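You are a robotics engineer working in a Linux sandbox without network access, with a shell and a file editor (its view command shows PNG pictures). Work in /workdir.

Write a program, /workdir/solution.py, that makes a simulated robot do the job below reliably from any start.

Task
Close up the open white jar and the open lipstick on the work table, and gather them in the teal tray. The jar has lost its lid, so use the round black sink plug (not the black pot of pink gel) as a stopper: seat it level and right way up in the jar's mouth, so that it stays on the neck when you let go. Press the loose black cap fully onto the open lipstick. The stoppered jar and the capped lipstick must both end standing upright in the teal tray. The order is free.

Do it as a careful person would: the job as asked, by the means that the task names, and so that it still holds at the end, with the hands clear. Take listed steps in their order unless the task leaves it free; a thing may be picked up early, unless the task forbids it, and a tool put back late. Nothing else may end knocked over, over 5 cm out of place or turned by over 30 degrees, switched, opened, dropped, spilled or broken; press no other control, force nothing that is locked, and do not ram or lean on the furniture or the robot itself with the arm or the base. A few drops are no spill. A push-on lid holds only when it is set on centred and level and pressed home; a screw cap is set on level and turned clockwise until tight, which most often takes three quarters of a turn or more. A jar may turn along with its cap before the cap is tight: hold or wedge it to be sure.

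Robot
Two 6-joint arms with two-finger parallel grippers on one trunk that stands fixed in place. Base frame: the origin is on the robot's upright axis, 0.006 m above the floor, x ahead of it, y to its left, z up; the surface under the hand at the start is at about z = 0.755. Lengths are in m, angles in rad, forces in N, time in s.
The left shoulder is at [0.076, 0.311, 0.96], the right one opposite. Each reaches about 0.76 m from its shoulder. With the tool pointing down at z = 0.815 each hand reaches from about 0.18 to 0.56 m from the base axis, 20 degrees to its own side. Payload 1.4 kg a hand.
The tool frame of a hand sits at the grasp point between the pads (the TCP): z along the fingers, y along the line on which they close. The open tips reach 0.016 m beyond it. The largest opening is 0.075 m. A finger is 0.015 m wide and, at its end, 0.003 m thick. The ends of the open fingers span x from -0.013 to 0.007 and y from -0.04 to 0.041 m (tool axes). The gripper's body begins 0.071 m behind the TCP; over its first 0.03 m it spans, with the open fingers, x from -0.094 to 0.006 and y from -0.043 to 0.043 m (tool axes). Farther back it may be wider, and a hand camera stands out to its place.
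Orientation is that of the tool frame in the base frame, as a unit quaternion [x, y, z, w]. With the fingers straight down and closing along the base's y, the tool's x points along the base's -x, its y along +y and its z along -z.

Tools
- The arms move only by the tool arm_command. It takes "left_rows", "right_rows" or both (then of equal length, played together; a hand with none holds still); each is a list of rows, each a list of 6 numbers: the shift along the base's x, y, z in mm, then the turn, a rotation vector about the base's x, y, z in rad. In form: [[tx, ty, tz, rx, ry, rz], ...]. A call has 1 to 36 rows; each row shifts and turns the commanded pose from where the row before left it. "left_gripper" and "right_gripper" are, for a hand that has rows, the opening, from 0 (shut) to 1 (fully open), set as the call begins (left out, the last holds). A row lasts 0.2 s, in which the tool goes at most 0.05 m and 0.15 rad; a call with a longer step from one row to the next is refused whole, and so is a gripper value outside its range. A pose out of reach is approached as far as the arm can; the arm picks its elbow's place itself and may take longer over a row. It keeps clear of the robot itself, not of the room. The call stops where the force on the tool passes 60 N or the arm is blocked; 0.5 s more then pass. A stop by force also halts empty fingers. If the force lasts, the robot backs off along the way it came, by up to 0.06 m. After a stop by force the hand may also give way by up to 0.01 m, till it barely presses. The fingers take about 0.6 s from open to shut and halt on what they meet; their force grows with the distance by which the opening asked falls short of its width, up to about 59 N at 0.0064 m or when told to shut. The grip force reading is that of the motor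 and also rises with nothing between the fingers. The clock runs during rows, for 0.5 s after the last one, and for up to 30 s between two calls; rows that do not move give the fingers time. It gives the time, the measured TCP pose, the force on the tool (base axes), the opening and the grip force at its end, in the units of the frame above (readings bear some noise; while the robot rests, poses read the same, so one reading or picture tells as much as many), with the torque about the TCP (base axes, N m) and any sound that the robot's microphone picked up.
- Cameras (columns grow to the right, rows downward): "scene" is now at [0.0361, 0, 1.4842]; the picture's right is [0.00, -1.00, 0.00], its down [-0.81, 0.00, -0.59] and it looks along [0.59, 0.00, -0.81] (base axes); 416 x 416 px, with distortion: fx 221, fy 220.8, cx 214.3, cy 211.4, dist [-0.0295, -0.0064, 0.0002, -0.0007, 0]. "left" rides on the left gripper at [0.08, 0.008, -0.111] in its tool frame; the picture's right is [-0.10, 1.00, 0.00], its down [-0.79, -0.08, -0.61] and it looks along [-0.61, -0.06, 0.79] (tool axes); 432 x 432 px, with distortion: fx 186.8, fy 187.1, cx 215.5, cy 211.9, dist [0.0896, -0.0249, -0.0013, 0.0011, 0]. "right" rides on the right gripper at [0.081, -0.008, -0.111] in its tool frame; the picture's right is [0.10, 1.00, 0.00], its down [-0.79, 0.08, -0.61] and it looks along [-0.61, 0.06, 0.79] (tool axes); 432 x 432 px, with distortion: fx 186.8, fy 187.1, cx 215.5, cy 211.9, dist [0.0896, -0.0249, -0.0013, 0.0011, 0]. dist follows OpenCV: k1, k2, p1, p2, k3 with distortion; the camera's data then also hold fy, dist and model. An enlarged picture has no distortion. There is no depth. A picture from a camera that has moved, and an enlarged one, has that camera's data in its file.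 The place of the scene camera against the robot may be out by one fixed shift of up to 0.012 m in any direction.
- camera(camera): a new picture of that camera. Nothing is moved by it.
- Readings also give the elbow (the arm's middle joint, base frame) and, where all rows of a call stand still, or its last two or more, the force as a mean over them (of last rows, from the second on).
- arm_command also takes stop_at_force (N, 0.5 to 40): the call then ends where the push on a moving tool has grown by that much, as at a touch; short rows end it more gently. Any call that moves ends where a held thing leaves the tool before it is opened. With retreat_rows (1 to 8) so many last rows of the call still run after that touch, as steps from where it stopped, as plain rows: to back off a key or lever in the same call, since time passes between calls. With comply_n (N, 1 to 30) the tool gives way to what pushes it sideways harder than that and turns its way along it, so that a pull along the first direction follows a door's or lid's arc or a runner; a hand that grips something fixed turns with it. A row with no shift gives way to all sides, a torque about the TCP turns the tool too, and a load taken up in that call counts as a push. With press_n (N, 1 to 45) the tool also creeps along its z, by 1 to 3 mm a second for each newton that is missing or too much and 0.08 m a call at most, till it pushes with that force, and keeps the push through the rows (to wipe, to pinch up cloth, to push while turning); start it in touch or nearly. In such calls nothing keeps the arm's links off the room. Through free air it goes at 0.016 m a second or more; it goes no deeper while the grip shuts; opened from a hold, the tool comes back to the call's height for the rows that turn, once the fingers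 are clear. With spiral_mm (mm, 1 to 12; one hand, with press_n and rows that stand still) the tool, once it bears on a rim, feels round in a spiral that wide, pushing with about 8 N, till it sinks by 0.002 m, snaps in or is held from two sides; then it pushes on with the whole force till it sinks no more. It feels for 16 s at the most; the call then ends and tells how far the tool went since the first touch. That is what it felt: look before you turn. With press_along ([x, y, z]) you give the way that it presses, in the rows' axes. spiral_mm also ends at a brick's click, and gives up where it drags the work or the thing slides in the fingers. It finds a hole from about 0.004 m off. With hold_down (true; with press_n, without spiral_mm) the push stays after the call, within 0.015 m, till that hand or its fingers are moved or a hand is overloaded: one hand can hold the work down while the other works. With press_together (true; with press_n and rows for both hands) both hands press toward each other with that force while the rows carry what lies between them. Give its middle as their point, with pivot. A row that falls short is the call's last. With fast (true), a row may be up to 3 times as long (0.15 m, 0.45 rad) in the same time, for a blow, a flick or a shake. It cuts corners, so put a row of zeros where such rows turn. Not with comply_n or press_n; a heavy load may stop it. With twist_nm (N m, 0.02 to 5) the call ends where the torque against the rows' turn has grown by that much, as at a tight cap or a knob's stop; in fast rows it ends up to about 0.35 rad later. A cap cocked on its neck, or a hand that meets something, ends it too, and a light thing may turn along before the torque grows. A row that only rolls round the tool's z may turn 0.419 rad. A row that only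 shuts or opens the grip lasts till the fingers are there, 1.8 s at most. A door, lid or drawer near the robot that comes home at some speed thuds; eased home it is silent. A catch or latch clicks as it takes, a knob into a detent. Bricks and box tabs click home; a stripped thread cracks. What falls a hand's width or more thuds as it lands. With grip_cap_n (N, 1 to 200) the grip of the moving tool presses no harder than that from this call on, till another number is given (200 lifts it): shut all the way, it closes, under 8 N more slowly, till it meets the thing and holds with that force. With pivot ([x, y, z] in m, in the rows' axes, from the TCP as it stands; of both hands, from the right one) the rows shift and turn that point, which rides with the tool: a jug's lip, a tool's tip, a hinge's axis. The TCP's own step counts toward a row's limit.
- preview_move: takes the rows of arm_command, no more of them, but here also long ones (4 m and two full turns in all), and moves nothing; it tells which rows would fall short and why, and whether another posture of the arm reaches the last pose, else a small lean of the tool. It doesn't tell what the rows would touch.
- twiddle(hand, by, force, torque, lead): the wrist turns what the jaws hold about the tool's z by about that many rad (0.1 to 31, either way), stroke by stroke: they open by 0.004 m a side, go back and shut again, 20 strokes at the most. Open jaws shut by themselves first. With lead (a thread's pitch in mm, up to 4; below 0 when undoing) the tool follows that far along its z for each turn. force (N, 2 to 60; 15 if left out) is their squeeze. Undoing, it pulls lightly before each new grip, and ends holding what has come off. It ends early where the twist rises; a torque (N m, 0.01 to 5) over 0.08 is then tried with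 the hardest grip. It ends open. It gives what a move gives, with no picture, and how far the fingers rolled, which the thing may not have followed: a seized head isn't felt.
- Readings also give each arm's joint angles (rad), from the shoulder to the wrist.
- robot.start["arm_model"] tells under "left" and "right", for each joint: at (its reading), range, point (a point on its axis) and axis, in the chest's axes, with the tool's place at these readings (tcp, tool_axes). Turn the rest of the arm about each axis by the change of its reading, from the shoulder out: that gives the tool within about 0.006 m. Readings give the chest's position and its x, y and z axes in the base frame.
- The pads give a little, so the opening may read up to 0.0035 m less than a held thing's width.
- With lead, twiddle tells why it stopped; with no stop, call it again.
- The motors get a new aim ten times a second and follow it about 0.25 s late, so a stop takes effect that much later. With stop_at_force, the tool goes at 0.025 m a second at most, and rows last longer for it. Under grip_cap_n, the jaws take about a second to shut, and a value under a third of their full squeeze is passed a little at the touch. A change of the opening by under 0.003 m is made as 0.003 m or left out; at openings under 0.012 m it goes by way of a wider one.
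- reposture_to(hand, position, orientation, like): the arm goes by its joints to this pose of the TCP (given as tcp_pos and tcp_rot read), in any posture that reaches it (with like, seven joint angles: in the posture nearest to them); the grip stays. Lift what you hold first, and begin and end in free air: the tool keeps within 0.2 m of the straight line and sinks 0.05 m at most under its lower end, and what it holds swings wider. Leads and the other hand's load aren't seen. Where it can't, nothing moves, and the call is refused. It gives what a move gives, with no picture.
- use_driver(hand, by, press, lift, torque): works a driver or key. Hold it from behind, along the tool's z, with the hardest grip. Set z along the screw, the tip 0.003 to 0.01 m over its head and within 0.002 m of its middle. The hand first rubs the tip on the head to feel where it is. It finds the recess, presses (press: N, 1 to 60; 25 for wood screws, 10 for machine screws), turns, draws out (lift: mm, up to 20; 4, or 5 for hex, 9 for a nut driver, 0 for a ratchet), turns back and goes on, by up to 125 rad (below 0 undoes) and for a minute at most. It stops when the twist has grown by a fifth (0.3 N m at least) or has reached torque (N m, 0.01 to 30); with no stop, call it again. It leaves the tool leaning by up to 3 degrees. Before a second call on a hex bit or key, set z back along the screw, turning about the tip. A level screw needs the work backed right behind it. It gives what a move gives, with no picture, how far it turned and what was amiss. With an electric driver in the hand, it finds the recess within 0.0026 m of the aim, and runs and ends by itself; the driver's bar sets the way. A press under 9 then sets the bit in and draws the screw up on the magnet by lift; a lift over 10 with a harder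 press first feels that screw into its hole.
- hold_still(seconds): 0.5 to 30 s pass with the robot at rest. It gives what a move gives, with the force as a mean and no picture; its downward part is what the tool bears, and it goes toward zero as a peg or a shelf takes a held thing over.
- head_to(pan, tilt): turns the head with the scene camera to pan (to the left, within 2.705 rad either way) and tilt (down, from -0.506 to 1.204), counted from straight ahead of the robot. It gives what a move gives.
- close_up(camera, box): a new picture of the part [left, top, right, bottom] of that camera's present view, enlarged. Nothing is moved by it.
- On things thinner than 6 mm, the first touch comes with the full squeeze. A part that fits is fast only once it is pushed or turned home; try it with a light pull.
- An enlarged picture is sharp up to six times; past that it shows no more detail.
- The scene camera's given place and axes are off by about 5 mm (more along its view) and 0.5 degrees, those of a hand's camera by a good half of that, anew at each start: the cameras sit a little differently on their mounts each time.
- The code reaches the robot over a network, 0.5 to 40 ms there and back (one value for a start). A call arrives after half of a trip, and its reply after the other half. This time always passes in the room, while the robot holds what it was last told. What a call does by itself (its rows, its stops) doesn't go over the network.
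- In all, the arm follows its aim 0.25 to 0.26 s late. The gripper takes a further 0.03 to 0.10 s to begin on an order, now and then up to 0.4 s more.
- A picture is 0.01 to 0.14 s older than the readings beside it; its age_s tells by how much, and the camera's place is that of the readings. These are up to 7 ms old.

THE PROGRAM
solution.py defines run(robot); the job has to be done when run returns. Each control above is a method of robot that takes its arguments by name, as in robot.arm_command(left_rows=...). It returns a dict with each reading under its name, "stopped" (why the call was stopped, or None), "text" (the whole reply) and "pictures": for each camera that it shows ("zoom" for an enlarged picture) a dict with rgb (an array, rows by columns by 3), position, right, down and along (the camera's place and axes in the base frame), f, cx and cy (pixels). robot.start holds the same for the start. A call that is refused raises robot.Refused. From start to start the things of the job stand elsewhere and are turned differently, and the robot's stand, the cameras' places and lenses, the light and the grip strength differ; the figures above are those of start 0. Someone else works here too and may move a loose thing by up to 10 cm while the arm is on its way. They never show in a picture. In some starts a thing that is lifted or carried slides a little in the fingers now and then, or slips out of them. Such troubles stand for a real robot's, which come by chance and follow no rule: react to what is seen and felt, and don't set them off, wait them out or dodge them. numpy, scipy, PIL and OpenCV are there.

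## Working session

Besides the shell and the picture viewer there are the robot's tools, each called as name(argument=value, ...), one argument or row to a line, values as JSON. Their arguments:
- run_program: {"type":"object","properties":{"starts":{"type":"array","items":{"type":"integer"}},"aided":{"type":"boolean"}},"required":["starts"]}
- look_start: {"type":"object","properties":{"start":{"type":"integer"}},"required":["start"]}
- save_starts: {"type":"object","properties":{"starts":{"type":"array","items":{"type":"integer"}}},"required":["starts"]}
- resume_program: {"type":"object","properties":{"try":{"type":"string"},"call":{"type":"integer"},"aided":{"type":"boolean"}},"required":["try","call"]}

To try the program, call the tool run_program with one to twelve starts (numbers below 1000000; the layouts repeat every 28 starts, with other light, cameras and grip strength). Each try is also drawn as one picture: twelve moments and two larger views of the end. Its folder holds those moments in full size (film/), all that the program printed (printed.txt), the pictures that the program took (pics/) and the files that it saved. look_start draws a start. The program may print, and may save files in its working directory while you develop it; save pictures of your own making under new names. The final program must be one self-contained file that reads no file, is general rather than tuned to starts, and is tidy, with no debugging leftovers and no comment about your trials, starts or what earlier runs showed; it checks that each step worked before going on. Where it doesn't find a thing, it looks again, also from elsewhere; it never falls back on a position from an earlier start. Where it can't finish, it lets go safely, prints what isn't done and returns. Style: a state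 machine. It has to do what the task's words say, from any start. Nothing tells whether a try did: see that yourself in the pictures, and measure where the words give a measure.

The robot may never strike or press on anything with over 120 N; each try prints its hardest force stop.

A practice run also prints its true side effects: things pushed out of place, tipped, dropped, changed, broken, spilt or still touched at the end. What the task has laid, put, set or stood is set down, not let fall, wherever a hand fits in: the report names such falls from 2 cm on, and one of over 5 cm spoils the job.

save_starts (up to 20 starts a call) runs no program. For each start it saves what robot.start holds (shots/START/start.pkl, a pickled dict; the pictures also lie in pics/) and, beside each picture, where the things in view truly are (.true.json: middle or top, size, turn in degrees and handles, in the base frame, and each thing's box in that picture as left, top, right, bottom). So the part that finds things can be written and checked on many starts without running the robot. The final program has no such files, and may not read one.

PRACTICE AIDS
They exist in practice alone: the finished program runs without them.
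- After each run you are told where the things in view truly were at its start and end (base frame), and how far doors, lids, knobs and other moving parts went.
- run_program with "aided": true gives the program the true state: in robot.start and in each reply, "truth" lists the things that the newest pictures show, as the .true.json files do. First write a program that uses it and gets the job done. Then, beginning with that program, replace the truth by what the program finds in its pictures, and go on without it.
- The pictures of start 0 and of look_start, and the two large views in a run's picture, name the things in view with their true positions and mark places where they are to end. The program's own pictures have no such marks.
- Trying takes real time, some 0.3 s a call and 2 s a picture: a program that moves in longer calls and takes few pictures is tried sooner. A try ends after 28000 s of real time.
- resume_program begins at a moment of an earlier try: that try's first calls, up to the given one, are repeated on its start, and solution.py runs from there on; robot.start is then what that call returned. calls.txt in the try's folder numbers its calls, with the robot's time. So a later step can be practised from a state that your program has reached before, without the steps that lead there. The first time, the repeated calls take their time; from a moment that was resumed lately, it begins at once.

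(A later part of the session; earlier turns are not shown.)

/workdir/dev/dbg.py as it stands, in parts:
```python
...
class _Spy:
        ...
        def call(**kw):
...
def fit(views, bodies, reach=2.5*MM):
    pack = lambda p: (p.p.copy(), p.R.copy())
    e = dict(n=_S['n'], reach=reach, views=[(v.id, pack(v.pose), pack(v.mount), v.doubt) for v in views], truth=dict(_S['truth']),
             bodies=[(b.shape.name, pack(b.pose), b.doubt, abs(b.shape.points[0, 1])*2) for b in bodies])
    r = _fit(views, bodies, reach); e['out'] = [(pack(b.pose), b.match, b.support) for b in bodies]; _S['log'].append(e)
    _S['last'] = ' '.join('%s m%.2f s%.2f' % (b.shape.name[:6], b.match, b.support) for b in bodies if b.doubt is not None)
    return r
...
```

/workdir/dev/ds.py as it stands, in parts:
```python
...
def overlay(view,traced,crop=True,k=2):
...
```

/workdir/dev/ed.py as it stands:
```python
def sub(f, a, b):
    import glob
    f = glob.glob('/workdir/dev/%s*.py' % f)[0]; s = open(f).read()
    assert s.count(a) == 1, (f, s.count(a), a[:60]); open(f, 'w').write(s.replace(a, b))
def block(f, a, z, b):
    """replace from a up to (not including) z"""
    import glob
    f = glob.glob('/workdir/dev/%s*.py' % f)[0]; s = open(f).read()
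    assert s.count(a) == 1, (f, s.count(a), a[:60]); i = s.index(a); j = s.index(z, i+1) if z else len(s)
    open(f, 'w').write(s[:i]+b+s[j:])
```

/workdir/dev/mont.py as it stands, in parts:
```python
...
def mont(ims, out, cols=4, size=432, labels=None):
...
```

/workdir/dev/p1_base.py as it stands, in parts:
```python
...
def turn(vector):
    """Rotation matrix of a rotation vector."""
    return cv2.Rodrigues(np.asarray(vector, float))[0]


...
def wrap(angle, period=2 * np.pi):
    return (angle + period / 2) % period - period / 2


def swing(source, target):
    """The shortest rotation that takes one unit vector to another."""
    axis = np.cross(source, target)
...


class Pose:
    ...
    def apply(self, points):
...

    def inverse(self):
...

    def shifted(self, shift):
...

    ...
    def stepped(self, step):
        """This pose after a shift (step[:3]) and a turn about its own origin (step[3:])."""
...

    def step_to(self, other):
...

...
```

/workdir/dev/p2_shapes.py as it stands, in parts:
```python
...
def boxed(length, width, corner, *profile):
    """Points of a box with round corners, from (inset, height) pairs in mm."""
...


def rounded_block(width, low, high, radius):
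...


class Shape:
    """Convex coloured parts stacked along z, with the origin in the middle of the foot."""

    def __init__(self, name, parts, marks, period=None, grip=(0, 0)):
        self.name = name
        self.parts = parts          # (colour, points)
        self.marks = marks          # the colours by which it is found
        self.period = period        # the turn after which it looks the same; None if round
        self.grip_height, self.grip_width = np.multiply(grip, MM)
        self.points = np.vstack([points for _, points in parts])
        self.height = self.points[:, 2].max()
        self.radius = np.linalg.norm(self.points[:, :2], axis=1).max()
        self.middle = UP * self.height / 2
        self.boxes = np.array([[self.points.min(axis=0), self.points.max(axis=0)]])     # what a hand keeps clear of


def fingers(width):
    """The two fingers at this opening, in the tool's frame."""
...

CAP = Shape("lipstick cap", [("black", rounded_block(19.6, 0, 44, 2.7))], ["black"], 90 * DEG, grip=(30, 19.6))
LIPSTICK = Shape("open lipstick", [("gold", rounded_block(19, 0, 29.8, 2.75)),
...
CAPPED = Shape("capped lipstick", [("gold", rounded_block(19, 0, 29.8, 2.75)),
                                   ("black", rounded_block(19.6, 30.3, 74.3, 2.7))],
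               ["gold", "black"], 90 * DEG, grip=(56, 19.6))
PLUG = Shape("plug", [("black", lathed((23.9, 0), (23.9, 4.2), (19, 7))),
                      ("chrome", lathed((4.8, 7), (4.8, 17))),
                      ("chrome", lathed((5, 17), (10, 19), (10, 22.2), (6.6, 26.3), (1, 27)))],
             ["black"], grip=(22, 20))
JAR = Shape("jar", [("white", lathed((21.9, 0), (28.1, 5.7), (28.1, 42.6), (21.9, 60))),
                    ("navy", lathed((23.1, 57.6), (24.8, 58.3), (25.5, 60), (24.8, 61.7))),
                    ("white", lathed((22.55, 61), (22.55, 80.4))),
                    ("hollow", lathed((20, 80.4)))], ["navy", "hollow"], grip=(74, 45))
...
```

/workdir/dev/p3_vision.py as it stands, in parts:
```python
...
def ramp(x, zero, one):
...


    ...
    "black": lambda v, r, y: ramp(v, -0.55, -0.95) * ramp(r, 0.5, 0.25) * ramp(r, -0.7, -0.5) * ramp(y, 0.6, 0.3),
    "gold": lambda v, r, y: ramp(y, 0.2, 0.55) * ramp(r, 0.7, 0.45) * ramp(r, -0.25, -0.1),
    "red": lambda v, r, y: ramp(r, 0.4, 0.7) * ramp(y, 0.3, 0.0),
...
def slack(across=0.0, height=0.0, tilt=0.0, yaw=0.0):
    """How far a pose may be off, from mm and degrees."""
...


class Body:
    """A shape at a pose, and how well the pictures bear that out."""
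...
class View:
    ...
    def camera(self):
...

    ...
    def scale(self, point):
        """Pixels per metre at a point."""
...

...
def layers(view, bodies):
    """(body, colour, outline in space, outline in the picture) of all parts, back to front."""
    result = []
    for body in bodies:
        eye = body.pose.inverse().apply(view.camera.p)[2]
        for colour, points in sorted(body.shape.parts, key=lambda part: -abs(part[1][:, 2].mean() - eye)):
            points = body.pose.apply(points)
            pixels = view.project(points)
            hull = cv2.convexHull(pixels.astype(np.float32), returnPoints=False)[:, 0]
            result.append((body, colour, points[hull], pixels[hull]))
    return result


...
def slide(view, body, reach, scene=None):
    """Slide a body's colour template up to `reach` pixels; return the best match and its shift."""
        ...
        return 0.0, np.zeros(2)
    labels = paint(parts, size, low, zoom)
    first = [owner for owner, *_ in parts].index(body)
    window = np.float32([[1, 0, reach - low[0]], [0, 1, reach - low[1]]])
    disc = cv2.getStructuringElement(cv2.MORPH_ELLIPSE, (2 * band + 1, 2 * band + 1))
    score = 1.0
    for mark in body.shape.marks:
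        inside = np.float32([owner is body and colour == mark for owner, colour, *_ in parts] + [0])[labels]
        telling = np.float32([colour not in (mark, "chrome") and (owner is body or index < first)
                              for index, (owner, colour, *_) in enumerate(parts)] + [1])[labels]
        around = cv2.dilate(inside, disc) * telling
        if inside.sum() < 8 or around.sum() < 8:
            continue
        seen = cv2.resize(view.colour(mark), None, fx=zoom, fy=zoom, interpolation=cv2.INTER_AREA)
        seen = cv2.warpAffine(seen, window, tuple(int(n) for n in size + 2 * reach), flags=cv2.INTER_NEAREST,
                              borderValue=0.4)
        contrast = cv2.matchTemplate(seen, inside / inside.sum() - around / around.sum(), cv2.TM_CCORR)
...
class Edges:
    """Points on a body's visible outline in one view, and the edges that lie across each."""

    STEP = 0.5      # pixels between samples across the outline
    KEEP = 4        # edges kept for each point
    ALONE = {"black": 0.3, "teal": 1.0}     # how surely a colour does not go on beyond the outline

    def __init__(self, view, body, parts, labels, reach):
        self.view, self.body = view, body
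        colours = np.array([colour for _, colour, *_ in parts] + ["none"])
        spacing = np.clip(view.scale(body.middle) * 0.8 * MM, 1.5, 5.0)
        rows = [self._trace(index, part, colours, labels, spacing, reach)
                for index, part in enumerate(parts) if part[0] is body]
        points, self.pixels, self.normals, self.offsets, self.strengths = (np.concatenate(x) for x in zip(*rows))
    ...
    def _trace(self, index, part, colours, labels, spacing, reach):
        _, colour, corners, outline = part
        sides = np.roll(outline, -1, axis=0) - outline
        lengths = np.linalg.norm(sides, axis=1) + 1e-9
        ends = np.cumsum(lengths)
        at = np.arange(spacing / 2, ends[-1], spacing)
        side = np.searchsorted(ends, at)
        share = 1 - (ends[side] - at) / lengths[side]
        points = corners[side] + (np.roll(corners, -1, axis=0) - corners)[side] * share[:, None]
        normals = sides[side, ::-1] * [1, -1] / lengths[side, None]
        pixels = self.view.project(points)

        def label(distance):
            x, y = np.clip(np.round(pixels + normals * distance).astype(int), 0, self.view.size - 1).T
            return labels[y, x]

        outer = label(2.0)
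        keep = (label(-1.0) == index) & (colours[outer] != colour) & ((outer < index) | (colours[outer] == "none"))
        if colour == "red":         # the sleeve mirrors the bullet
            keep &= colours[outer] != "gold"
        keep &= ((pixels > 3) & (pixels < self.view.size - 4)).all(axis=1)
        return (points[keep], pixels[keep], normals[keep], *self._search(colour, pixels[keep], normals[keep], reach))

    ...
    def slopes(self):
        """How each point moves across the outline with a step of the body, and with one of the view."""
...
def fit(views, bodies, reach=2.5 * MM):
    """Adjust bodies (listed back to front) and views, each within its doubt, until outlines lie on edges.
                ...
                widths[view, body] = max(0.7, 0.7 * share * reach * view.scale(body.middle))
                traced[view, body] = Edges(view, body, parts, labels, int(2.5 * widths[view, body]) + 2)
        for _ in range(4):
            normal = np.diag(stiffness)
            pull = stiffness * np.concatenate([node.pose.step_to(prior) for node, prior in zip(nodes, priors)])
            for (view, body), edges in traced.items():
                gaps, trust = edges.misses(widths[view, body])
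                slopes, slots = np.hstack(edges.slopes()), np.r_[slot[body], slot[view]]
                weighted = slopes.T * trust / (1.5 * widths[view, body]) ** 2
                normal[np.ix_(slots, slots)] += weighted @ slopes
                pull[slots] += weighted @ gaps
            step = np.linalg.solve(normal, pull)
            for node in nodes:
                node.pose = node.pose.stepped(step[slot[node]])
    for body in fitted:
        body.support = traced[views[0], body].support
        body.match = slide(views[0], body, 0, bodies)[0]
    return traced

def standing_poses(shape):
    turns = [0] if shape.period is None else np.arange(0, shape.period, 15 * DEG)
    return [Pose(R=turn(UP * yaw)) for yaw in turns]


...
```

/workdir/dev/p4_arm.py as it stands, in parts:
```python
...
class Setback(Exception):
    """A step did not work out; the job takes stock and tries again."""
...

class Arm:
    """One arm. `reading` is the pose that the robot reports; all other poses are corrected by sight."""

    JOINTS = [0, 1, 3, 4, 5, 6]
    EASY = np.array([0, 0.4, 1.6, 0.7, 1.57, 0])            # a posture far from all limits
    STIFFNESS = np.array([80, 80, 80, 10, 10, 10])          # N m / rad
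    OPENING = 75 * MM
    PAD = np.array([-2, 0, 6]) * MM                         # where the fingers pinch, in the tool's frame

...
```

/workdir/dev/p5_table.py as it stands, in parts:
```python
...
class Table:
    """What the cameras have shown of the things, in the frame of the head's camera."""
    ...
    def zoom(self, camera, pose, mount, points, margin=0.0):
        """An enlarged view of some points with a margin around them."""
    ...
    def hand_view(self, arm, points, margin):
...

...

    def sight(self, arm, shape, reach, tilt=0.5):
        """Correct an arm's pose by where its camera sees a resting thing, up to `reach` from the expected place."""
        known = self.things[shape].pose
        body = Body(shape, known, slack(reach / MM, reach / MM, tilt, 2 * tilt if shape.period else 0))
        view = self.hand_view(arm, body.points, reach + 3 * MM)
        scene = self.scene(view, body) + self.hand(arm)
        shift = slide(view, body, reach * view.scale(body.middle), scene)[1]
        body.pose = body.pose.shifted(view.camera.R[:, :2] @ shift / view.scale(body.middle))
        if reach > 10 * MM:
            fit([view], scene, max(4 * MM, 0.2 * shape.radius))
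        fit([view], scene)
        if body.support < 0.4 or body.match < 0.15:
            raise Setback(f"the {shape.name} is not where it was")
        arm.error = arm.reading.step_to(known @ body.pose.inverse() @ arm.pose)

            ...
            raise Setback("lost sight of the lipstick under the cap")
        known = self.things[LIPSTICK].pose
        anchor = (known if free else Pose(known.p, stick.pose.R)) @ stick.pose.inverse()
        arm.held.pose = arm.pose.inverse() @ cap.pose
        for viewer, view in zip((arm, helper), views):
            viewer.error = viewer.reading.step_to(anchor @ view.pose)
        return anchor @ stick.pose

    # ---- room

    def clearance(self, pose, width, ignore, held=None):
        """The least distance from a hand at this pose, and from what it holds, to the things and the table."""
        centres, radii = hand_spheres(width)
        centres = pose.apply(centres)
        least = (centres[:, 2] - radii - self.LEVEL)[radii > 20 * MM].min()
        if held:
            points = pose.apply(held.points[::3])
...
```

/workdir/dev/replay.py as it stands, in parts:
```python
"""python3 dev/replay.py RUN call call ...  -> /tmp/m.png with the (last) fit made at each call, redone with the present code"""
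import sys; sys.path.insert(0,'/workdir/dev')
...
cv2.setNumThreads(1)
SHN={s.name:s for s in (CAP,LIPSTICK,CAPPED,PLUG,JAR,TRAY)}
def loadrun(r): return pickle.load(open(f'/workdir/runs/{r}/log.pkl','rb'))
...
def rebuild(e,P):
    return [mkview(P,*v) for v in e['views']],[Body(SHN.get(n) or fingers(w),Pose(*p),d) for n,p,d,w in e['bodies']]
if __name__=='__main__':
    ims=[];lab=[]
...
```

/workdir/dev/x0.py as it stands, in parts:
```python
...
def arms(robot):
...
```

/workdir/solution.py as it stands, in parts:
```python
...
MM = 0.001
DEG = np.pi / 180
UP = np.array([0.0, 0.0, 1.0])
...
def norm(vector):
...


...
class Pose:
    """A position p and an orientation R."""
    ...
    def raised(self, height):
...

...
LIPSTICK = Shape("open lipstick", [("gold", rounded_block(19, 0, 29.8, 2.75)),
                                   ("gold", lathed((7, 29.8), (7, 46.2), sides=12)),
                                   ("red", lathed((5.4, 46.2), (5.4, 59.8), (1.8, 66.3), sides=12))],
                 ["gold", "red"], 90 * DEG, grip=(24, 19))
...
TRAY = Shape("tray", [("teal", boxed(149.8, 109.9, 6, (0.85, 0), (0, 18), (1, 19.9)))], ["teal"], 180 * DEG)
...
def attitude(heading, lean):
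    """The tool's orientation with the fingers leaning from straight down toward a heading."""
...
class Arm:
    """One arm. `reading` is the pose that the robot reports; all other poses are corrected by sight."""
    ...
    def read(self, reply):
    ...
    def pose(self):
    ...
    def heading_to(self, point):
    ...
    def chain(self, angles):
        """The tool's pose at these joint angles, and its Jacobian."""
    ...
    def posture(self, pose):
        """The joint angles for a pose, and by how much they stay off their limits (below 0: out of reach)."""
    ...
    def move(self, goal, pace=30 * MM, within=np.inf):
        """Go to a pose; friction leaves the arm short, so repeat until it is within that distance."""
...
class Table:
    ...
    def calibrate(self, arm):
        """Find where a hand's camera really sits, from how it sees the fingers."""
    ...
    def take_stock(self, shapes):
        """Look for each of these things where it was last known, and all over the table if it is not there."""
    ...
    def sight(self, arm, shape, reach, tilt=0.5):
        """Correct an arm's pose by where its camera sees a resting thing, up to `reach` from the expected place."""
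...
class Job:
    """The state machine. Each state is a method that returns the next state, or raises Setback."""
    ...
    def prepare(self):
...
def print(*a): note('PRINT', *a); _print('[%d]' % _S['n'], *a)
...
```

```bash
cd /workdir && cat > dev/x5.py <<'E'

np.set_printoptions(precision=2, suppress=True, linewidth=200)
def run(robot):
    job = Job(robot); job.prepare(); t = job.table
    t.take_stock([TRAY, LIPSTICK])
    L = t.things[LIPSTICK].pose
    arm = job.arms[0 if L.p[1] > 0 else 1]
    g = Pose(L.p + UP*0.085, attitude(arm.heading_to(L.p)+0.3, 22*DEG))
    arm.move(g.raised(0.06)); t.calibrate(arm); t.sight(arm, LIPSTICK, 35*MM, 4)
    arm.move(g.raised(0.01)); t.sight(arm, LIPSTICK, 10*MM, 2)
    lag = np.array([4, 12, 5, 7, 5, 6])*1e-3
    rng = np.random.default_rng(0)
    def wig(step, amps, rep):
        J = arm.chain(arm.posture(arm.reading)[0])[1]
        d = min((J @ (lag*s) for s in itertools.product((1, -1), repeat=6)), key=lambda d: norm(d[:3]))
        pts = [np.zeros(6)] + [step + d*a*(-1)**i for i, a in enumerate(amps)] + [step]
        rows = []
        for r in np.diff(pts, axis=0):
            r = np.r_[r[:3]/MM, r[3:]]
            rows += [list(r)] + [[0.]*6]*(rep-1)
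        arm.read(robot.arm_command(**{arm.side+'_rows': rows}))
    for name, amps, rep in (('none', [], 1), ('A', np.linspace(2, .5, 12), 1), ('B', np.linspace(1.6, .5, 12), 2), ('C', np.linspace(3, .5, 20), 1)):
        cum = np.zeros(3); E = []; F = []
        for i in range(13):
            goal = rng.normal(0, 1.0*MM, 3)
            wig(np.r_[goal-cum, 0, 0, 0], amps, rep); cum = goal
            t.sight(arm, LIPSTICK, 5*MM, 0.5)
            E.append((arm.pose.p - g.p - cum)/MM); F.append((arm.reading.p - g.p - cum)/MM)
        print(name, 'mean', np.mean(E, 0), 'std', np.std(E, 0), 'read std', np.std(F, 0))
        wig(np.r_[-cum, 0, 0, 0], [], 1)
E
cat dev/p[1-9]_*.py dev/x5.py > solution.py
```

```text
(no output)
```

run_program(
  starts=[1,6,8],
  aided=true,
)

```text
start 1: the program ran to its end; ended at 210 s after 123 calls; force stops 0; side effects: none; picture: runs/016_start1/film.png
truly, at the start (base frame, m): lipstick middle [0.478, 0.034, 0.788], turned 129.0 degrees; nail remover jar middle [0.481, -0.127, 0.795], turned 6.0 degrees; teal sorting tray top [0.324, -0.007, 0.758], turned -132.0 degrees; plug middle [0.304, -0.162, 0.768], turned -119.0 degrees; lipstick cap middle [0.427, 0.156, 0.777], turned 83.0 degrees; sorting tray middle [0.324, -0.007, 0.765], turned -132.0 degrees; used tip bar middle [0.56, 0.09, 0.764], turned 89.0 degrees; settled polish bottle middle [0.534, -0.219, 0.792], turned -97.0 degrees; settled polish bottle middle [0.539, -0.17, 0.792], turned -97.0 degrees; settled polish bottle middle [0.545, -0.12, 0.792], turned -97.0 degrees; bare tip bar middle [0.573, 0.204, 0.764], turned 83.0 degrees; used tip bar middle [0.604, 0.084, 0.764], turned 92.0 degrees; badge blank middle [0.537, -0.28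, 0.759], turned -97.0 degrees; filled resin mould middle [0.566, -0.032, 0.762], turned 91.0 degrees; bare tip bar middle [0.618, 0.199, 0.764], turned 86.0 degrees; badge blank middle [0.528, -0.355, 0.759], turned -97.0 degrees
truly, at the end (base frame, m): lipstick middle [0.478, 0.034, 0.788], turned 129.0 degrees; nail remover jar middle [0.481, -0.127, 0.795], turned 6.0 degrees; teal sorting tray top [0.324, -0.007, 0.758], turned -132.0 degrees; plug middle [0.304, -0.162, 0.768], turned -119.0 degrees; used tip bar middle [0.56, 0.09, 0.764], turned 89.0 degrees; filled resin mould middle [0.566, -0.032, 0.762], turned 91.0 degrees; lipstick cap middle [0.427, 0.156, 0.777], turned 83.0 degrees; used tip bar middle [0.604, 0.084, 0.764], turned 92.0 degrees; settled polish bottle middle [0.545, -0.12, 0.792], turned -97.0 degrees; sorting tray middle [0.324, -0.007, 0.765], turned -132.0 degrees; electric nail file middle [0.654, -0.001, 0.767], turned 85.0 degrees; settled polish bottle middle [0.539, -0.17, 0.792], turned -97.0 degrees; bare tip bar middle [0.573, 0.204, 0.764], turned 83.0 degrees; bare tip bar middle [0.618, 0.199, 0.764], turned 86.0 degrees; settled polish bottle middle [0.534, -0.219, 0.792], turned -97.0 degrees; gel brush middle [0.675, 0.187, 0.76], turned 87.0 degrees
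truly, parts that move: remover tin lid turns from 0 (shut) to 105 (open) degrees: -0 at the start, -0 to -0 on the way, -0 at the end; electric nail file switch slides from 0 (shut) to 12 (open) mm: 0 at the start, 0 to 0 on the way, 0 at the end
none mean [ 1.11 -4.48  8.97] std [0.89 0.71 2.17] read std [0.74 0.48 2.11]
A mean [-1.1  -3.38  2.13] std [0.72 0.45 0.59] read std [0.71 0.4  0.54]
B mean [-1.4  -3.07  1.74] std [0.62 0.71 0.97] read std [0.67 0.64 0.93]
C mean [-1.03 -5.6   2.01] std [0.51 1.24 0.89] read std [0.35 1.14 0.87]

start 6: the program ran to its end; ended at 208 s after 123 calls; force stops 0; side effects: none; picture: runs/016_start6/film.png
truly, at the start (base frame, m): lipstick middle [0.384, 0.107, 0.801], turned 134.0 degrees; nail remover jar middle [0.478, -0.063, 0.808], turned -66.0 degrees; teal sorting tray top [0.336, -0.026, 0.771], turned -95.0 degrees; plug middle [0.406, -0.201, 0.782], turned 78.0 degrees; lipstick cap middle [0.454, 0.159, 0.79], turned 83.0 degrees; sorting tray middle [0.336, -0.026, 0.778], turned -95.0 degrees; used tip bar middle [0.588, 0.092, 0.777], turned 89.0 degrees; bare tip bar middle [0.601, 0.207, 0.777], turned 83.0 degrees; settled polish bottle middle [0.566, -0.167, 0.805], turned -97.0 degrees; settled polish bottle middle [0.572, -0.117, 0.805], turned -97.0 degrees; settled polish bottle middle [0.56, -0.217, 0.805], turned -97.0 degrees; used tip bar middle [0.632, 0.087, 0.777], turned 92.0 degrees; filled resin mould middle [0.593, -0.029, 0.775], turned 91.0 degrees; bare tip bar middle [0.646, 0.201, 0.777], turned 86.0 degrees; painted tip bar middle [0.615, 0.321, 0.777], turned 77.0 degrees; badge blank middle [0.563, -0.277, 0.772], turned -97.0 degrees
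truly, at the end (base frame, m): lipstick middle [0.384, 0.107, 0.801], turned 134.0 degrees; nail remover jar middle [0.478, -0.063, 0.808], turned -66.0 degrees; teal sorting tray top [0.336, -0.026, 0.771], turned -95.0 degrees; plug middle [0.406, -0.201, 0.782], turned 78.0 degrees; lipstick cap middle [0.454, 0.159, 0.79], turned 83.0 degrees; sorting tray middle [0.336, -0.026, 0.778], turned -95.0 degrees; used tip bar middle [0.588, 0.092, 0.777], turned 89.0 degrees; bare tip bar middle [0.601, 0.207, 0.777], turned 83.0 degrees; used tip bar middle [0.632, 0.087, 0.777], turned 92.0 degrees; filled resin mould middle [0.593, -0.029, 0.775], turned 91.0 degrees; bare tip bar middle [0.646, 0.201, 0.777], turned 86.0 degrees; settled polish bottle middle [0.572, -0.117, 0.805], turned -97.0 degrees; electric nail file middle [0.682, 0.001, 0.78], turned 85.0 degrees; settled polish bottle middle [0.566, -0.167, 0.805], turned -97.0 degrees; gel brush middle [0.703, 0.19, 0.773], turned 87.0 degrees; electric nail file switch middle [0.676, -0.059, 0.797], slid to 0.0 (shut 0.0, open 0.012)
truly, parts that move: electric nail file switch slides from 0 (shut) to 12 (open) mm: 0 at the start, 0 to 0 on the way, 0 at the end
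none mean [ 4.98 -3.1   8.68] std [1.23 1.15 1.44] read std [1.   0.9  1.25]
A mean [ 3.68 -2.    5.12] std [0.62 0.47 0.46] read std [0.58 0.51 0.54]
B mean [ 3.98 -1.79  5.27] std [0.85 0.61 0.58] read std [0.71 0.7  0.54]
C mean [ 3.83 -1.49  5.05] std [0.62 0.49 0.59] read std [0.41 0.49 0.56]

start 8: the program ran to its end; ended at 205 s after 123 calls; force stops 0; side effects: none; picture: runs/016_start8/film.png
truly, at the start (base frame, m): lipstick middle [0.506, 0.049, 0.793], turned -146.0 degrees; nail remover jar middle [0.442, -0.135, 0.8], turned -35.0 degrees; teal sorting tray top [0.365, 0.027, 0.764], turned -72.0 degrees; plug middle [0.34, -0.158, 0.774], turned 179.0 degrees; sorting tray middle [0.365, 0.027, 0.77], turned -72.0 degrees; settled polish bottle middle [0.578, -0.199, 0.797], turned -95.0 degrees; settled polish bottle middle [0.583, -0.149, 0.797], turned -95.0 degrees; settled polish bottle middle [0.587, -0.1, 0.797], turned -95.0 degrees; badge blank middle [0.583, -0.26, 0.764], turned -95.0 degrees; filled resin mould middle [0.605, -0.011, 0.767], turned 93.0 degrees; lipstick cap middle [0.461, 0.173, 0.782], turned 85.0 degrees; badge blank middle [0.569, -0.409, 0.764], turned -95.0 degrees; remover tin lid middle [0.679, -0.188, 0.784], turned to -0.0 degrees (shut 0.0, open 105.0); polish remover tin middle [0.68, -0.188, 0.77], turned -95.0 degrees; painted tip bar middle [0.617, 0.34, 0.769], turned 79.0 degrees
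truly, at the end (base frame, m): lipstick middle [0.506, 0.049, 0.793], turned -146.0 degrees; nail remover jar middle [0.442, -0.135, 0.8], turned -35.0 degrees; teal sorting tray top [0.365, 0.027, 0.764], turned -72.0 degrees; plug middle [0.34, -0.158, 0.774], turned 179.0 degrees; used tip bar middle [0.596, 0.11, 0.769], turned 91.0 degrees; filled resin mould middle [0.605, -0.011, 0.767], turned 93.0 degrees; lipstick cap middle [0.461, 0.173, 0.782], turned 85.0 degrees; used tip bar middle [0.641, 0.106, 0.769], turned 94.0 degrees; sorting tray middle [0.365, 0.027, 0.77], turned -72.0 degrees; settled polish bottle middle [0.587, -0.1, 0.797], turned -95.0 degrees; electric nail file middle [0.693, 0.022, 0.772], turned 87.0 degrees; electric nail file switch middle [0.689, -0.038, 0.789], slid to 0.0 (shut 0.0, open 0.012); bare tip bar middle [0.606, 0.225, 0.769], turned 85.0 degrees; settled polish bottle middle [0.583, -0.149, 0.797], turned -95.0 degrees; bare tip bar middle [0.651, 0.221, 0.769], turned 88.0 degrees; settled polish bottle middle [0.578, -0.199, 0.797], turned -95.0 degrees
truly, parts that move: remover tin lid turns from 0 (shut) to 105 (open) degrees: -0 at the start, -0 to -0 on the way, -0 at the end; electric nail file switch slides from 0 (shut) to 12 (open) mm: 0 at the start, 0 to 0 on the way, 0 at the end
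none mean [ 1.28 -2.44  7.78] std [1.31 0.89 1.78] read std [1.09 0.77 1.71]
A mean [ 0.76 -1.21  2.45] std [0.98 0.71 1.96] read std [0.97 0.75 1.8 ]
B mean [2.28 0.33 2.38] std [0.84 0.91 1.93] read std [0.91 0.75 1.85]
C mean [1.9  0.48 2.18] std [0.68 0.74 1.38] read std [0.54 0.56 1.28]
```

```bash
cd /workdir && python3 - <<'E'
s=open('dev/x5.py').read()
i=s.index("        arm.read(robot.arm_command")
s=s[:i]+'''        r = robot.arm_command(**{arm.side+'_rows': rows}); arm.read(r)
        return np.array(r[arm.side+'_joint angles'])[Arm.JOINTS], J
    for name, amps, rep, sg in (('D0', np.geomspace(4, .4, 34), 1, 0), ('D', np.geomspace(4, .4, 34), 1, 1), ('E', np.geomspace(3, .4, 17), 2, 1), ('G', np.geomspace(1.2, .15, 20), 1, 1)):
        cum = np.zeros(3); E = []; F = []; Q = []
        for i in range(12):
            goal = rng.normal(0, sg*MM, 3)
            q, J = wig(np.r_[goal-cum, 0, 0, 0], amps, rep); cum = goal
            t.sight(arm, LIPSTICK, 5*MM, 0.5)
            E.append((arm.pose.p - g.p - cum)/MM); F.append((arm.reading.p - g.p - cum)/MM); Q.append(1000*(q - np.linalg.solve(J, np.r_[cum, 0, 0, 0])))
        print(name, 'mean', np.mean(E, 0), 'std', np.std(E, 0), 'read std', np.std(F, 0), 'q', np.std(Q, 0))
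        if name == 'D0': print(np.array(E).T)
        wig(np.r_[-cum, 0, 0, 0], [], 1)
'''
open('dev/x5.py','w').write(s)
E
cat dev/p[1-9]_*.py dev/x5.py > solution.py
```

```text
(no output)
```

run_program(
  starts=[6,8],
  aided=true,
)

```text
start 6: the program ran to its end; ended at 351 s after 115 calls; force stops 0; side effects: none; picture: runs/017_start6/film.png
truly, at the start (base frame, m): lipstick middle [0.384, 0.107, 0.801], turned 134.0 degrees; nail remover jar middle [0.478, -0.063, 0.808], turned -66.0 degrees; teal sorting tray top [0.336, -0.026, 0.771], turned -95.0 degrees; plug middle [0.406, -0.201, 0.782], turned 78.0 degrees; lipstick cap middle [0.454, 0.159, 0.79], turned 83.0 degrees; sorting tray middle [0.336, -0.026, 0.778], turned -95.0 degrees; used tip bar middle [0.588, 0.092, 0.777], turned 89.0 degrees; bare tip bar middle [0.601, 0.207, 0.777], turned 83.0 degrees; settled polish bottle middle [0.566, -0.167, 0.805], turned -97.0 degrees; settled polish bottle middle [0.572, -0.117, 0.805], turned -97.0 degrees; settled polish bottle middle [0.56, -0.217, 0.805], turned -97.0 degrees; used tip bar middle [0.632, 0.087, 0.777], turned 92.0 degrees; filled resin mould middle [0.593, -0.029, 0.775], turned 91.0 degrees; bare tip bar middle [0.646, 0.201, 0.777], turned 86.0 degrees; painted tip bar middle [0.615, 0.321, 0.777], turned 77.0 degrees; badge blank middle [0.563, -0.277, 0.772], turned -97.0 degrees
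truly, at the end (base frame, m): lipstick middle [0.384, 0.107, 0.801], turned 134.0 degrees; nail remover jar middle [0.478, -0.063, 0.808], turned -66.0 degrees; teal sorting tray top [0.336, -0.026, 0.771], turned -95.0 degrees; plug middle [0.406, -0.201, 0.782], turned 78.0 degrees; lipstick cap middle [0.454, 0.159, 0.79], turned 83.0 degrees; sorting tray middle [0.336, -0.026, 0.778], turned -95.0 degrees; used tip bar middle [0.588, 0.092, 0.777], turned 89.0 degrees; bare tip bar middle [0.601, 0.207, 0.777], turned 83.0 degrees; used tip bar middle [0.632, 0.087, 0.777], turned 92.0 degrees; filled resin mould middle [0.593, -0.029, 0.775], turned 91.0 degrees; bare tip bar middle [0.646, 0.201, 0.777], turned 86.0 degrees; settled polish bottle middle [0.572, -0.117, 0.805], turned -97.0 degrees; electric nail file middle [0.682, 0.001, 0.78], turned 85.0 degrees; settled polish bottle middle [0.566, -0.167, 0.805], turned -97.0 degrees; gel brush middle [0.703, 0.19, 0.773], turned 87.0 degrees; electric nail file switch middle [0.676, -0.059, 0.797], slid to 0.0 (shut 0.0, open 0.012)
truly, parts that move: electric nail file switch slides from 0 (shut) to 12 (open) mm: 0 at the start, 0 to 0 on the way, 0 at the end
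D0 mean [ 4.91 -2.49  5.32] std [0.65 0.47 0.58] read std [0.71 0.53 0.43] q [1.93 1.25 3.82 4.65 1.37 1.28]
[[ 3.84  4.13  4.77  5.45  6.11  5.3   4.91  5.04  5.25  3.93  5.44  4.77]
 [-2.66 -2.01 -2.7  -3.52 -3.06 -2.18 -2.62 -2.8  -2.14 -1.79 -2.19 -2.24]
 [ 5.91  5.37  5.99  6.02  5.87  5.99  4.82  4.9   4.67  4.52  5.01  4.74]]
D mean [ 3.25 -2.31  3.54] std [0.76 0.52 0.62] read std [0.54 0.53 0.64] q [1.46 1.39 2.82 2.97 1.8  1.96]
E mean [ 3.   -3.27  4.34] std [0.82 0.42 0.74] read std [0.71 0.39 0.8 ] q [1.4  1.82 1.75 3.1  1.48 1.6 ]
G mean [ 2.71 -3.19  3.44] std [0.9  1.03 0.7 ] read std [0.87 0.7  0.62] q [1.53 1.86 2.36 2.61 1.79 1.95]

start 8: the program ran to its end; ended at 349 s after 115 calls; force stops 0; side effects: none; picture: runs/017_start8/film.png
truly, at the start (base frame, m): lipstick middle [0.506, 0.049, 0.793], turned -146.0 degrees; nail remover jar middle [0.442, -0.135, 0.8], turned -35.0 degrees; teal sorting tray top [0.365, 0.027, 0.764], turned -72.0 degrees; plug middle [0.34, -0.158, 0.774], turned 179.0 degrees; sorting tray middle [0.365, 0.027, 0.77], turned -72.0 degrees; settled polish bottle middle [0.578, -0.199, 0.797], turned -95.0 degrees; settled polish bottle middle [0.583, -0.149, 0.797], turned -95.0 degrees; settled polish bottle middle [0.587, -0.1, 0.797], turned -95.0 degrees; badge blank middle [0.583, -0.26, 0.764], turned -95.0 degrees; filled resin mould middle [0.605, -0.011, 0.767], turned 93.0 degrees; lipstick cap middle [0.461, 0.173, 0.782], turned 85.0 degrees; badge blank middle [0.569, -0.409, 0.764], turned -95.0 degrees; remover tin lid middle [0.679, -0.188, 0.784], turned to -0.0 degrees (shut 0.0, open 105.0); polish remover tin middle [0.68, -0.188, 0.77], turned -95.0 degrees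; painted tip bar middle [0.617, 0.34, 0.769], turned 79.0 degrees
truly, at the end (base frame, m): lipstick middle [0.506, 0.049, 0.793], turned -146.0 degrees; nail remover jar middle [0.442, -0.135, 0.8], turned -35.0 degrees; teal sorting tray top [0.365, 0.027, 0.764], turned -72.0 degrees; plug middle [0.34, -0.158, 0.774], turned 179.0 degrees; used tip bar middle [0.596, 0.11, 0.769], turned 91.0 degrees; filled resin mould middle [0.605, -0.011, 0.767], turned 93.0 degrees; lipstick cap middle [0.461, 0.173, 0.782], turned 85.0 degrees; sorting tray middle [0.365, 0.027, 0.77], turned -72.0 degrees; used tip bar middle [0.641, 0.106, 0.769], turned 94.0 degrees; settled polish bottle middle [0.587, -0.1, 0.797], turned -95.0 degrees; electric nail file middle [0.693, 0.022, 0.772], turned 87.0 degrees; electric nail file switch middle [0.689, -0.038, 0.789], slid to 0.0 (shut 0.0, open 0.012); bare tip bar middle [0.606, 0.225, 0.769], turned 85.0 degrees; settled polish bottle middle [0.583, -0.149, 0.797], turned -95.0 degrees; bare tip bar middle [0.651, 0.221, 0.769], turned 88.0 degrees; settled polish bottle middle [0.578, -0.199, 0.797], turned -95.0 degrees
truly, parts that move: remover tin lid turns from 0 (shut) to 105 (open) degrees: -0 at the start, -0 to -0 on the way, -0 at the end; electric nail file switch slides from 0 (shut) to 12 (open) mm: 0 at the start, 0 to 0 on the way, 0 at the end
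D0 mean [-0.41 -1.11  2.18] std [1.   0.84 2.17] read std [1.2  0.65 2.02] q [0.95 2.98 7.65 4.25 1.21 1.52]
[[-2.09 -1.25  0.67 -1.24  0.07 -0.16 -0.5  -0.47  0.14  1.91 -0.9  -1.04]
 [ 0.35 -1.91 -2.19 -0.36 -0.69 -1.68 -1.86 -1.3  -0.97 -1.82  0.41 -1.3 ]
 [-1.98  2.08  5.78 -0.13  2.74  1.87  2.48  0.12  3.16  5.53  0.84  3.71]]
D mean [-1.12 -1.08  1.78] std [0.9  0.77 1.75] read std [0.92 0.74 1.62] q [1.56 3.98 8.08 4.47 1.39 1.68]
E mean [-1.74  1.03  1.98] std [0.79 0.81 2.08] read std [0.74 0.6  1.97] q [1.22 4.4  5.09 3.14 1.05 1.59]
G mean [-2.92  1.54  1.97] std [1.07 1.08 2.32] read std [1.21 0.85 2.15] q [1.19 4.55 9.57 4.67 1.7  2.15]
```

```bash
cd /workdir
python3 - <<'E'
import sys; sys.path.insert(0,'dev')
from ed import *
sub('p2','''class Shape:''','''def gloss(top):
    """The cap's end face, which turns into a mirror when seen at a low angle."""
    return "gloss", boxed(19.6, 19.6, 2.7, (0.8, top - 0.8), (1.7, top - 0.2), (2.7, top))


class Shape:''')
sub('p2','''CAP = Shape("lipstick cap", [("black", rounded_block(19.6, 0, 44, 2.7))], ["black"], 90 * DEG, grip=(30, 19.6))''',
'''CAP = Shape("cap", [("black", rounded_block(19.6, 0, 44, 2.7)), gloss(44)], ["black"], 90 * DEG, grip=(28, 19.6))''')
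sub('p2','''rounded_block(19.6, 30.3, 74.3, 2.7))],''','''rounded_block(19.6, 30.3, 74.3, 2.7)), gloss(74.3)],''')
sub('p2','grip=(56, 19.6)','grip=(50, 19.6)')
sub('p3','''ramp(r, 0.7, 0.45) * ramp(r, -0.25, -0.1),''','''ramp(r, 0.7, 0.45),      # green where it mirrors the tray''')
sub('p3','''        eye = body.pose.inverse().apply(view.camera.p)[2]
        for colour, points in sorted(body.shape.parts, key=lambda part: -abs(part[1][:, 2].mean() - eye)):
''','''        eye = body.pose.inverse().apply(view.camera.p)
        for colour, points in sorted(body.shape.parts, key=lambda part: -abs(part[1][:, 2].mean() - eye[2])):
            if colour == "gloss" and eye[2] - body.shape.height > 0.7 * norm(eye[:2]):
                continue
''')
sub('p3','''(mark, "chrome")''','''(mark, "chrome", "gloss")''')
sub('p3','''        if colour == "red":         # the sleeve mirrors the bullet
            keep &= colours[outer] != "gold"
''','''        keep &= colours[outer] != self.BLURRED.get(colour)
''')
sub('p3','''    ALONE = {''','''    BLURRED = {"red": "gold", "gloss": "black"}     # borders that reflections make unreliable
    ALONE = {''')
sub('p3','''"teal": 1.0}     # how''','''"teal": 1.0}             # how''')
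sub('p3','''                weighted = slopes.T * trust / (1.5 * widths[view, body]) ** 2
''','''                noise = np.hypot(1.5 * widths[view, body], 0.5 * MM * view.scale(body.middle))
                weighted = slopes.T * trust / noise ** 2
''')
sub('replay','SHN={s.name:s for s in (CAP,LIPSTICK,CAPPED,PLUG,JAR,TRAY)}','SHN={s.name:s for s in (CAP,LIPSTICK,CAPPED,PLUG,JAR,TRAY)}; SHN["lipstick cap"]=CAP')

block('p5','    def sight(self','    # ---- room','''    def sight(self, arm, shape, reach, tilt=0.3):
        """Correct an arm's pose by where its camera sees a resting thing, up to `reach` from the expected place."""
        known = self.things[shape].pose
        body = Body(shape, known, slack(reach / MM, reach / MM, tilt, 2 + tilt if shape.period else 0))
        view = self.hand_view(arm, body.points, reach + 3 * MM)
        scene = self.scene(view, body) + self.hand(arm)
        shift = slide(view, body, reach * view.scale(body.middle), scene)[1]
        guesses = [known.shifted(view.camera.R[:, :2] @ shift / view.scale(body.middle)), known]
        best_fit(view, scene, body, guesses, max(4 * MM, 0.2 * shape.radius) if reach > 10 * MM else 0)
        if body.support < 0.45 or body.match < 0.2:
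            raise Setback(f"the {shape.name} is not where it was")
        arm.error = arm.reading.step_to(known @ body.pose.inverse() @ arm.pose)

    @staticmethod
    def hand(arm):
        held = [Body(arm.held.shape, arm.load)] if arm.held else []
        return held + [Body(fingers(arm.width), arm.pose)]

    def sight_load(self, arm):
        """Measure how the held thing sits in the fingers, in which it may have slid down."""
        shape, seat, down = arm.held.shape, squared(arm.held), -arm.pose.R[2]
        body = Body(shape, seat, np.r_[3 * MM, 0.7 * MM, 3 * MM, 1 * DEG, 2 * DEG, 1 * DEG])
        scene = [body, Body(fingers(arm.width), Pose())]
        view = self.zoom(arm.side, Pose(), arm.mount, np.vstack([body.points, body.points + down * 15 * MM]), 8 * MM)

        def likeness(pose):
            body.pose = pose
            return slide(view, body, 1.5 * MM * view.scale(body.middle), scene)[0]

        slid = max((seat.shifted(down * slip * MM) for slip in range(-9, 33, 3)), key=likeness)
        best_fit(view, scene, body, [slid, seat], 4 * MM)
        if body.support < 0.45 or body.match < 0.2:
            raise Setback(f"cannot make out the {shape.name} in the fingers")
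        arm.held.pose = body.pose

    def sight_pair(self, arm, helper, free):
        """Measure the held cap against the lipstick from two sides.

        While the lipstick stands `free` it shows which way is up; after that the resting helper does."""
        cap, hand = self.hand(arm)
        known = self.things[LIPSTICK]
        stick = Body(LIPSTICK, known.pose, slack(3, 3, 3, 3))
        cap.doubt = slack(2, 2, 3, 0.5) if free else slack(0.5, 1, 0, 0)
        points = np.vstack([stick.points, cap.points])
        views = [self.hand_view(viewer, points, 5 * MM) for viewer in (arm, helper)]
        views[1].doubt = slack(2, 2, 1, 1) if free else slack(1, 1, 0.1, 0.1)
        fit(views, [stick, cap, hand], 4 * MM)
        if min(stick.support, cap.support) < 0.4:
            raise Setback("lost sight of the lipstick under the cap")
        anchor = known.pose @ stick.pose.inverse() if free else helper.pose @ views[1].pose.inverse()
        arm.held.pose = arm.pose.inverse() @ cap.pose
        known.pose = anchor @ stick.pose
        for viewer, view in zip((arm, helper), views):
            viewer.error = viewer.reading.step_to(anchor @ view.pose)

''')
sub('p3','''def standing_poses(shape):''','''def best_fit(view, scene, body, guesses, reach):
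    """Fit a body from one guess after another, first within a wide reach, and keep the best result."""
    results = []
    for body.pose in guesses:
        if reach:
            fit([view], scene, reach)
        fit([view], scene)
        results.append((body.pose, body.match, body.support))
        if body.score > 0.75:
            break
    body.pose, body.match, body.support = max(results, key=lambda result: result[1] * result[2])


def standing_poses(shape):''')
sub('p4','''class Arm:''','''def squared(held):
    """The nearest pose (tool frame) in which a held thing sits square and centred between the pads."""
    angle = np.arctan2(held.pose.R[1, 1], held.pose.R[1, 0])
    if held.shape.period:
        angle -= wrap(angle, held.shape.period)
    face = held.pose.R @ turn(UP * angle)[:, 0]
    return Pose(held.pose.p * [1, 0, 1], swing(face, [0, 1, 0]) @ held.pose.R)


class Arm:''')
E
cat > dev/rs.py <<'E'
"""re-run Table.sight / sight_load on logged pictures: rs.py RUN call..."""
import sys; sys.path.insert(0,'/workdir/dev')
from replay import *
class FA:
    side='left'; error=np.zeros(6); held=None
    pose=property(lambda s: s.reading.stepped(s.error)); load=property(lambda s: s.pose@s.held.pose)
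def redo(L,P,n,tilt=0.3,held=None):
    e=[e for e in L if e['n']==n][0]; V,B=rebuild(e,P); v=V[0]
    a=FA(); a.reading=v.pose; a.mount=v.mount; a.width=e['bodies'][-1][3]
    t=Table(None,[a]); b=[b for b in B if b.doubt is not None][0]
    def z(cam,pose,mount,*r): v.pose=pose; return v
    t.zoom=z
    if len(B)==2 and abs(b.doubt[0]-3*MM)<1e-9:
        a.held=Body(b.shape,held or a.pose.inverse()@b.pose); t.sight_load(a); out=a.held.pose; S=[Body(b.shape,out,slack()),Body(fingers(a.width),Pose())]
        info=('load',out.p*1000,'pitch %.1f roll %.1f'%(np.arctan2(out.R[0,2],-out.R[2,2])/DEG,np.arcsin(out.R[1,2])/DEG))
    else:
        t.things={x.shape:x for x in B[:-1]}; t.sight(a,b.shape,b.doubt[0],tilt); v.pose=a.pose; out=None
        S=[Body(b.shape,b.pose,slack()),Body(fingers(a.width),a.pose)]; info=('sight',a.error*np.repeat([1000,1/DEG],3))
    tr=fit([v],S); print(n,*info,'m%.2f s%.2f'%(S[0].match,S[0].support)); return overlay(v,tr,False,1),out
if __name__=='__main__':
    ims=[];lab=[]
    for a in sys.argv[1:]:
        if 'start' in a: L,P=loadrun(a); h=None; continue
        im,h=redo(L,P,int(a),held=h); ims.append(im); lab.append(a)
    mont(ims,'/tmp/m.png',min(5,len(ims)),320,lab)
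E
export OMP_NUM_THREADS=1; python3 dev/rs.py 015_start1 22 32 36 015_start2 26 31 35 015_start4 22 29 33 015_start5 22 27 31 015_start7 207 211 220
```

```text
22 sight [-2.69 -0.09  4.12  0.01  0.   -0.98] m0.85 s0.69
32 load [ 3.09  0.21 40.09] pitch -19.8 roll 0.1 m0.89 s0.68
36 load [ 7.77  0.   26.51] pitch -20.2 roll 0.1 m0.96 s1.00
26 sight [-3.21 -0.47  1.69  0.04  0.01 -1.99] m0.82 s0.74
31 load [ 5.85  0.03 26.02] pitch -22.0 roll -0.1 m0.88 s0.99
35 load [ 6.24  0.09 25.34] pitch -21.4 roll -0.2 m0.96 s1.00
22 sight [-3.05  0.35  1.15  0.05 -0.01 -0.48] m0.82 s0.71
29 load [ 5.67 -0.07 27.25] pitch -21.5 roll 0.1 m0.79 s1.00
33 load [ 6.01  0.01 26.63] pitch -21.0 roll -0.1 m0.96 s1.00
22 sight [-4.19  0.11 -4.05  0.03  0.04  0.3 ] m0.83 s1.00
27 load [ 5.35 -0.01 26.58] pitch -22.1 roll -0.0 m0.92 s1.00
31 load [ 5.52  0.08 26.12] pitch -21.4 roll -0.2 m0.93 s0.99
207 load [23.81  1.45 53.92] pitch -29.8 roll -1.7 m0.91 s0.97
211 load [33.99  0.15 76.04] pitch -28.1 roll -0.2 m0.61 s0.97
220 load [33.59  0.05 76.67] pitch -27.6 roll -0.1 m0.61 s0.99
```

View /tmp/m.png

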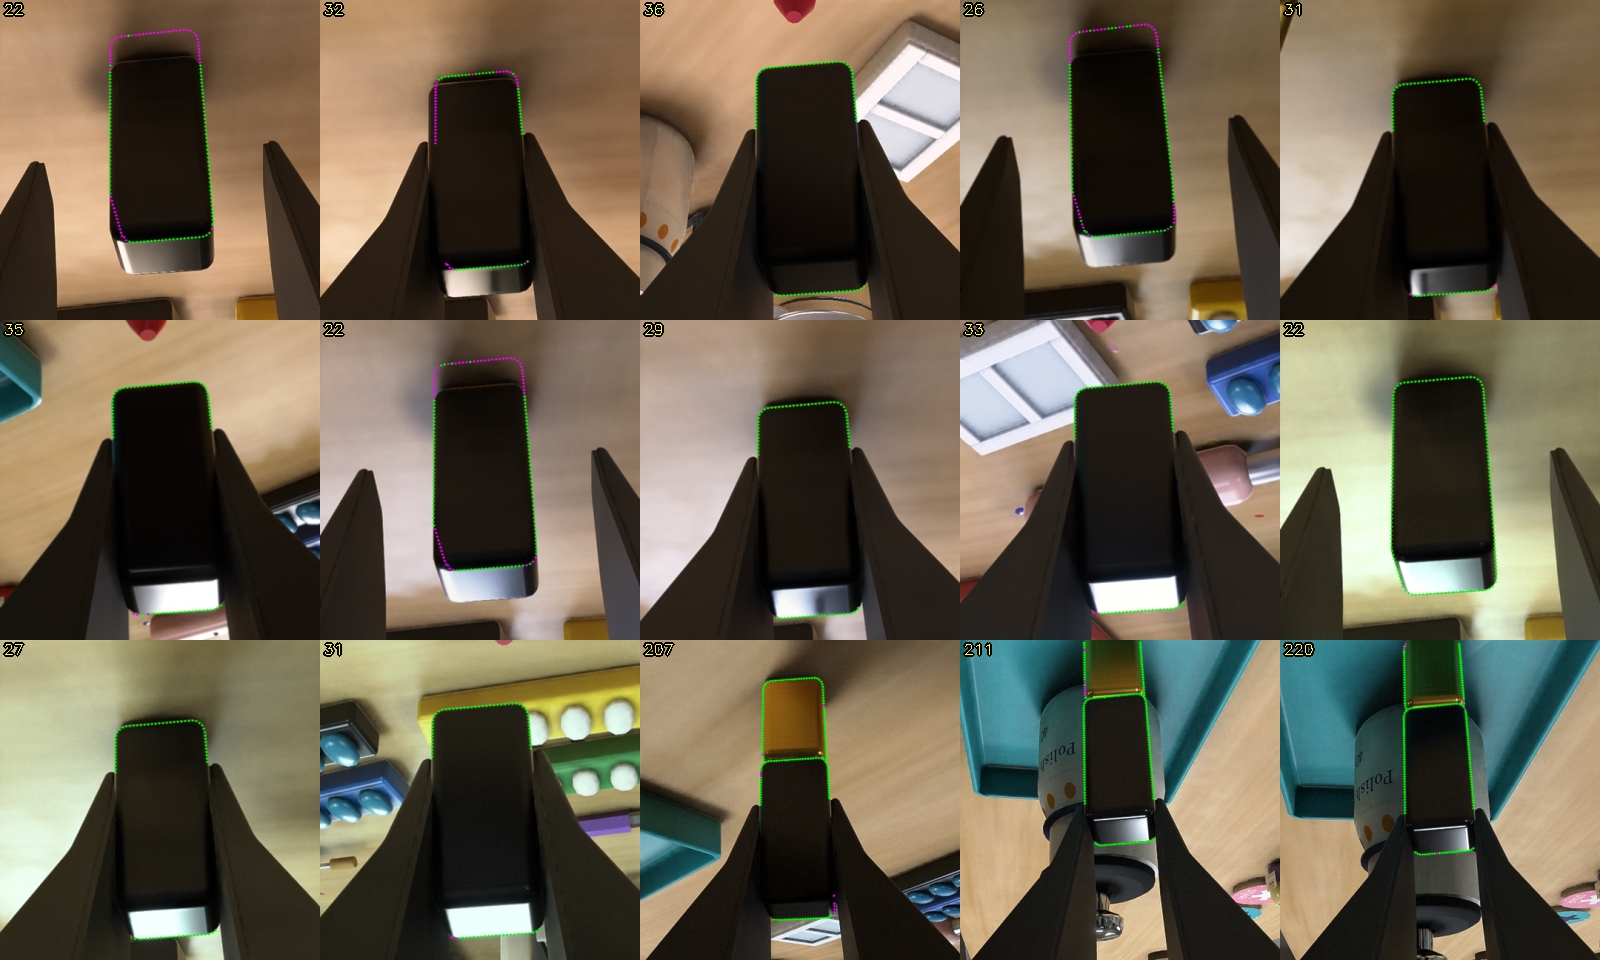

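```bash
cd /workdir && python3 - <<'E'
import sys; sys.path.insert(0,'dev')
from ed import *
sub('p5','''        guesses = [known.shifted(view.camera.R[:, :2] @ shift / view.scale(body.middle)), known]
''','''        slid = known.shifted(view.camera.R[:, :2] @ shift / view.scale(body.middle))
        guesses = [slid, slid.raised(6 * MM), known]        # a shadow draws the template toward the foot
''')
sub('p5','[slid, seat], 4 * MM','[slid, slid.shifted(down * -6 * MM), seat], 4 * MM')
E
export OMP_NUM_THREADS=1; time python3 dev/rs.py 015_start1 22 32 36 015_start2 26 31 35 015_start4 22 29 33 015_start5 22 27 31 015_start7 207 211 220
```

```text
22 sight [-3.1   0.07 -3.51 -0.01  0.03  0.13] m0.79 s1.00
32 load [ 7.57  0.01 26.97] pitch -21.3 roll -0.0 m0.84 s1.00
36 load [ 7.77  0.01 26.54] pitch -20.3 roll 0.1 m0.96 s1.00
26 sight [-3.71 -0.44 -5.34  0.    0.02 -0.04] m0.78 s1.00
31 load [ 5.85  0.03 26.02] pitch -22.0 roll -0.1 m0.88 s0.99
35 load [ 6.24  0.09 25.34] pitch -21.4 roll -0.2 m0.96 s1.00
22 sight [-3.57  0.45 -6.09  0.06  0.04  0.2 ] m0.78 s0.99
29 load [ 5.67 -0.07 27.25] pitch -21.5 roll 0.1 m0.79 s1.00
33 load [ 6.01  0.01 26.63] pitch -21.0 roll -0.1 m0.96 s1.00
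22 sight [-4.19  0.11 -4.05  0.03  0.04  0.3 ] m0.83 s1.00
27 load [ 5.35 -0.01 26.58] pitch -22.1 roll -0.0 m0.92 s1.00
31 load [ 5.52  0.08 26.12] pitch -21.4 roll -0.2 m0.93 s0.99
207 load [23.81  1.45 53.92] pitch -29.8 roll -1.7 m0.91 s0.97
211 load [34.18  0.17 76.  ] pitch -28.4 roll -0.2 m0.61 s0.97
220 load [33.59  0.05 76.66] pitch -27.6 roll -0.0 m0.61 s0.99
real	0m2.021s
user	0m1.940s
sys	0m0.060s
```

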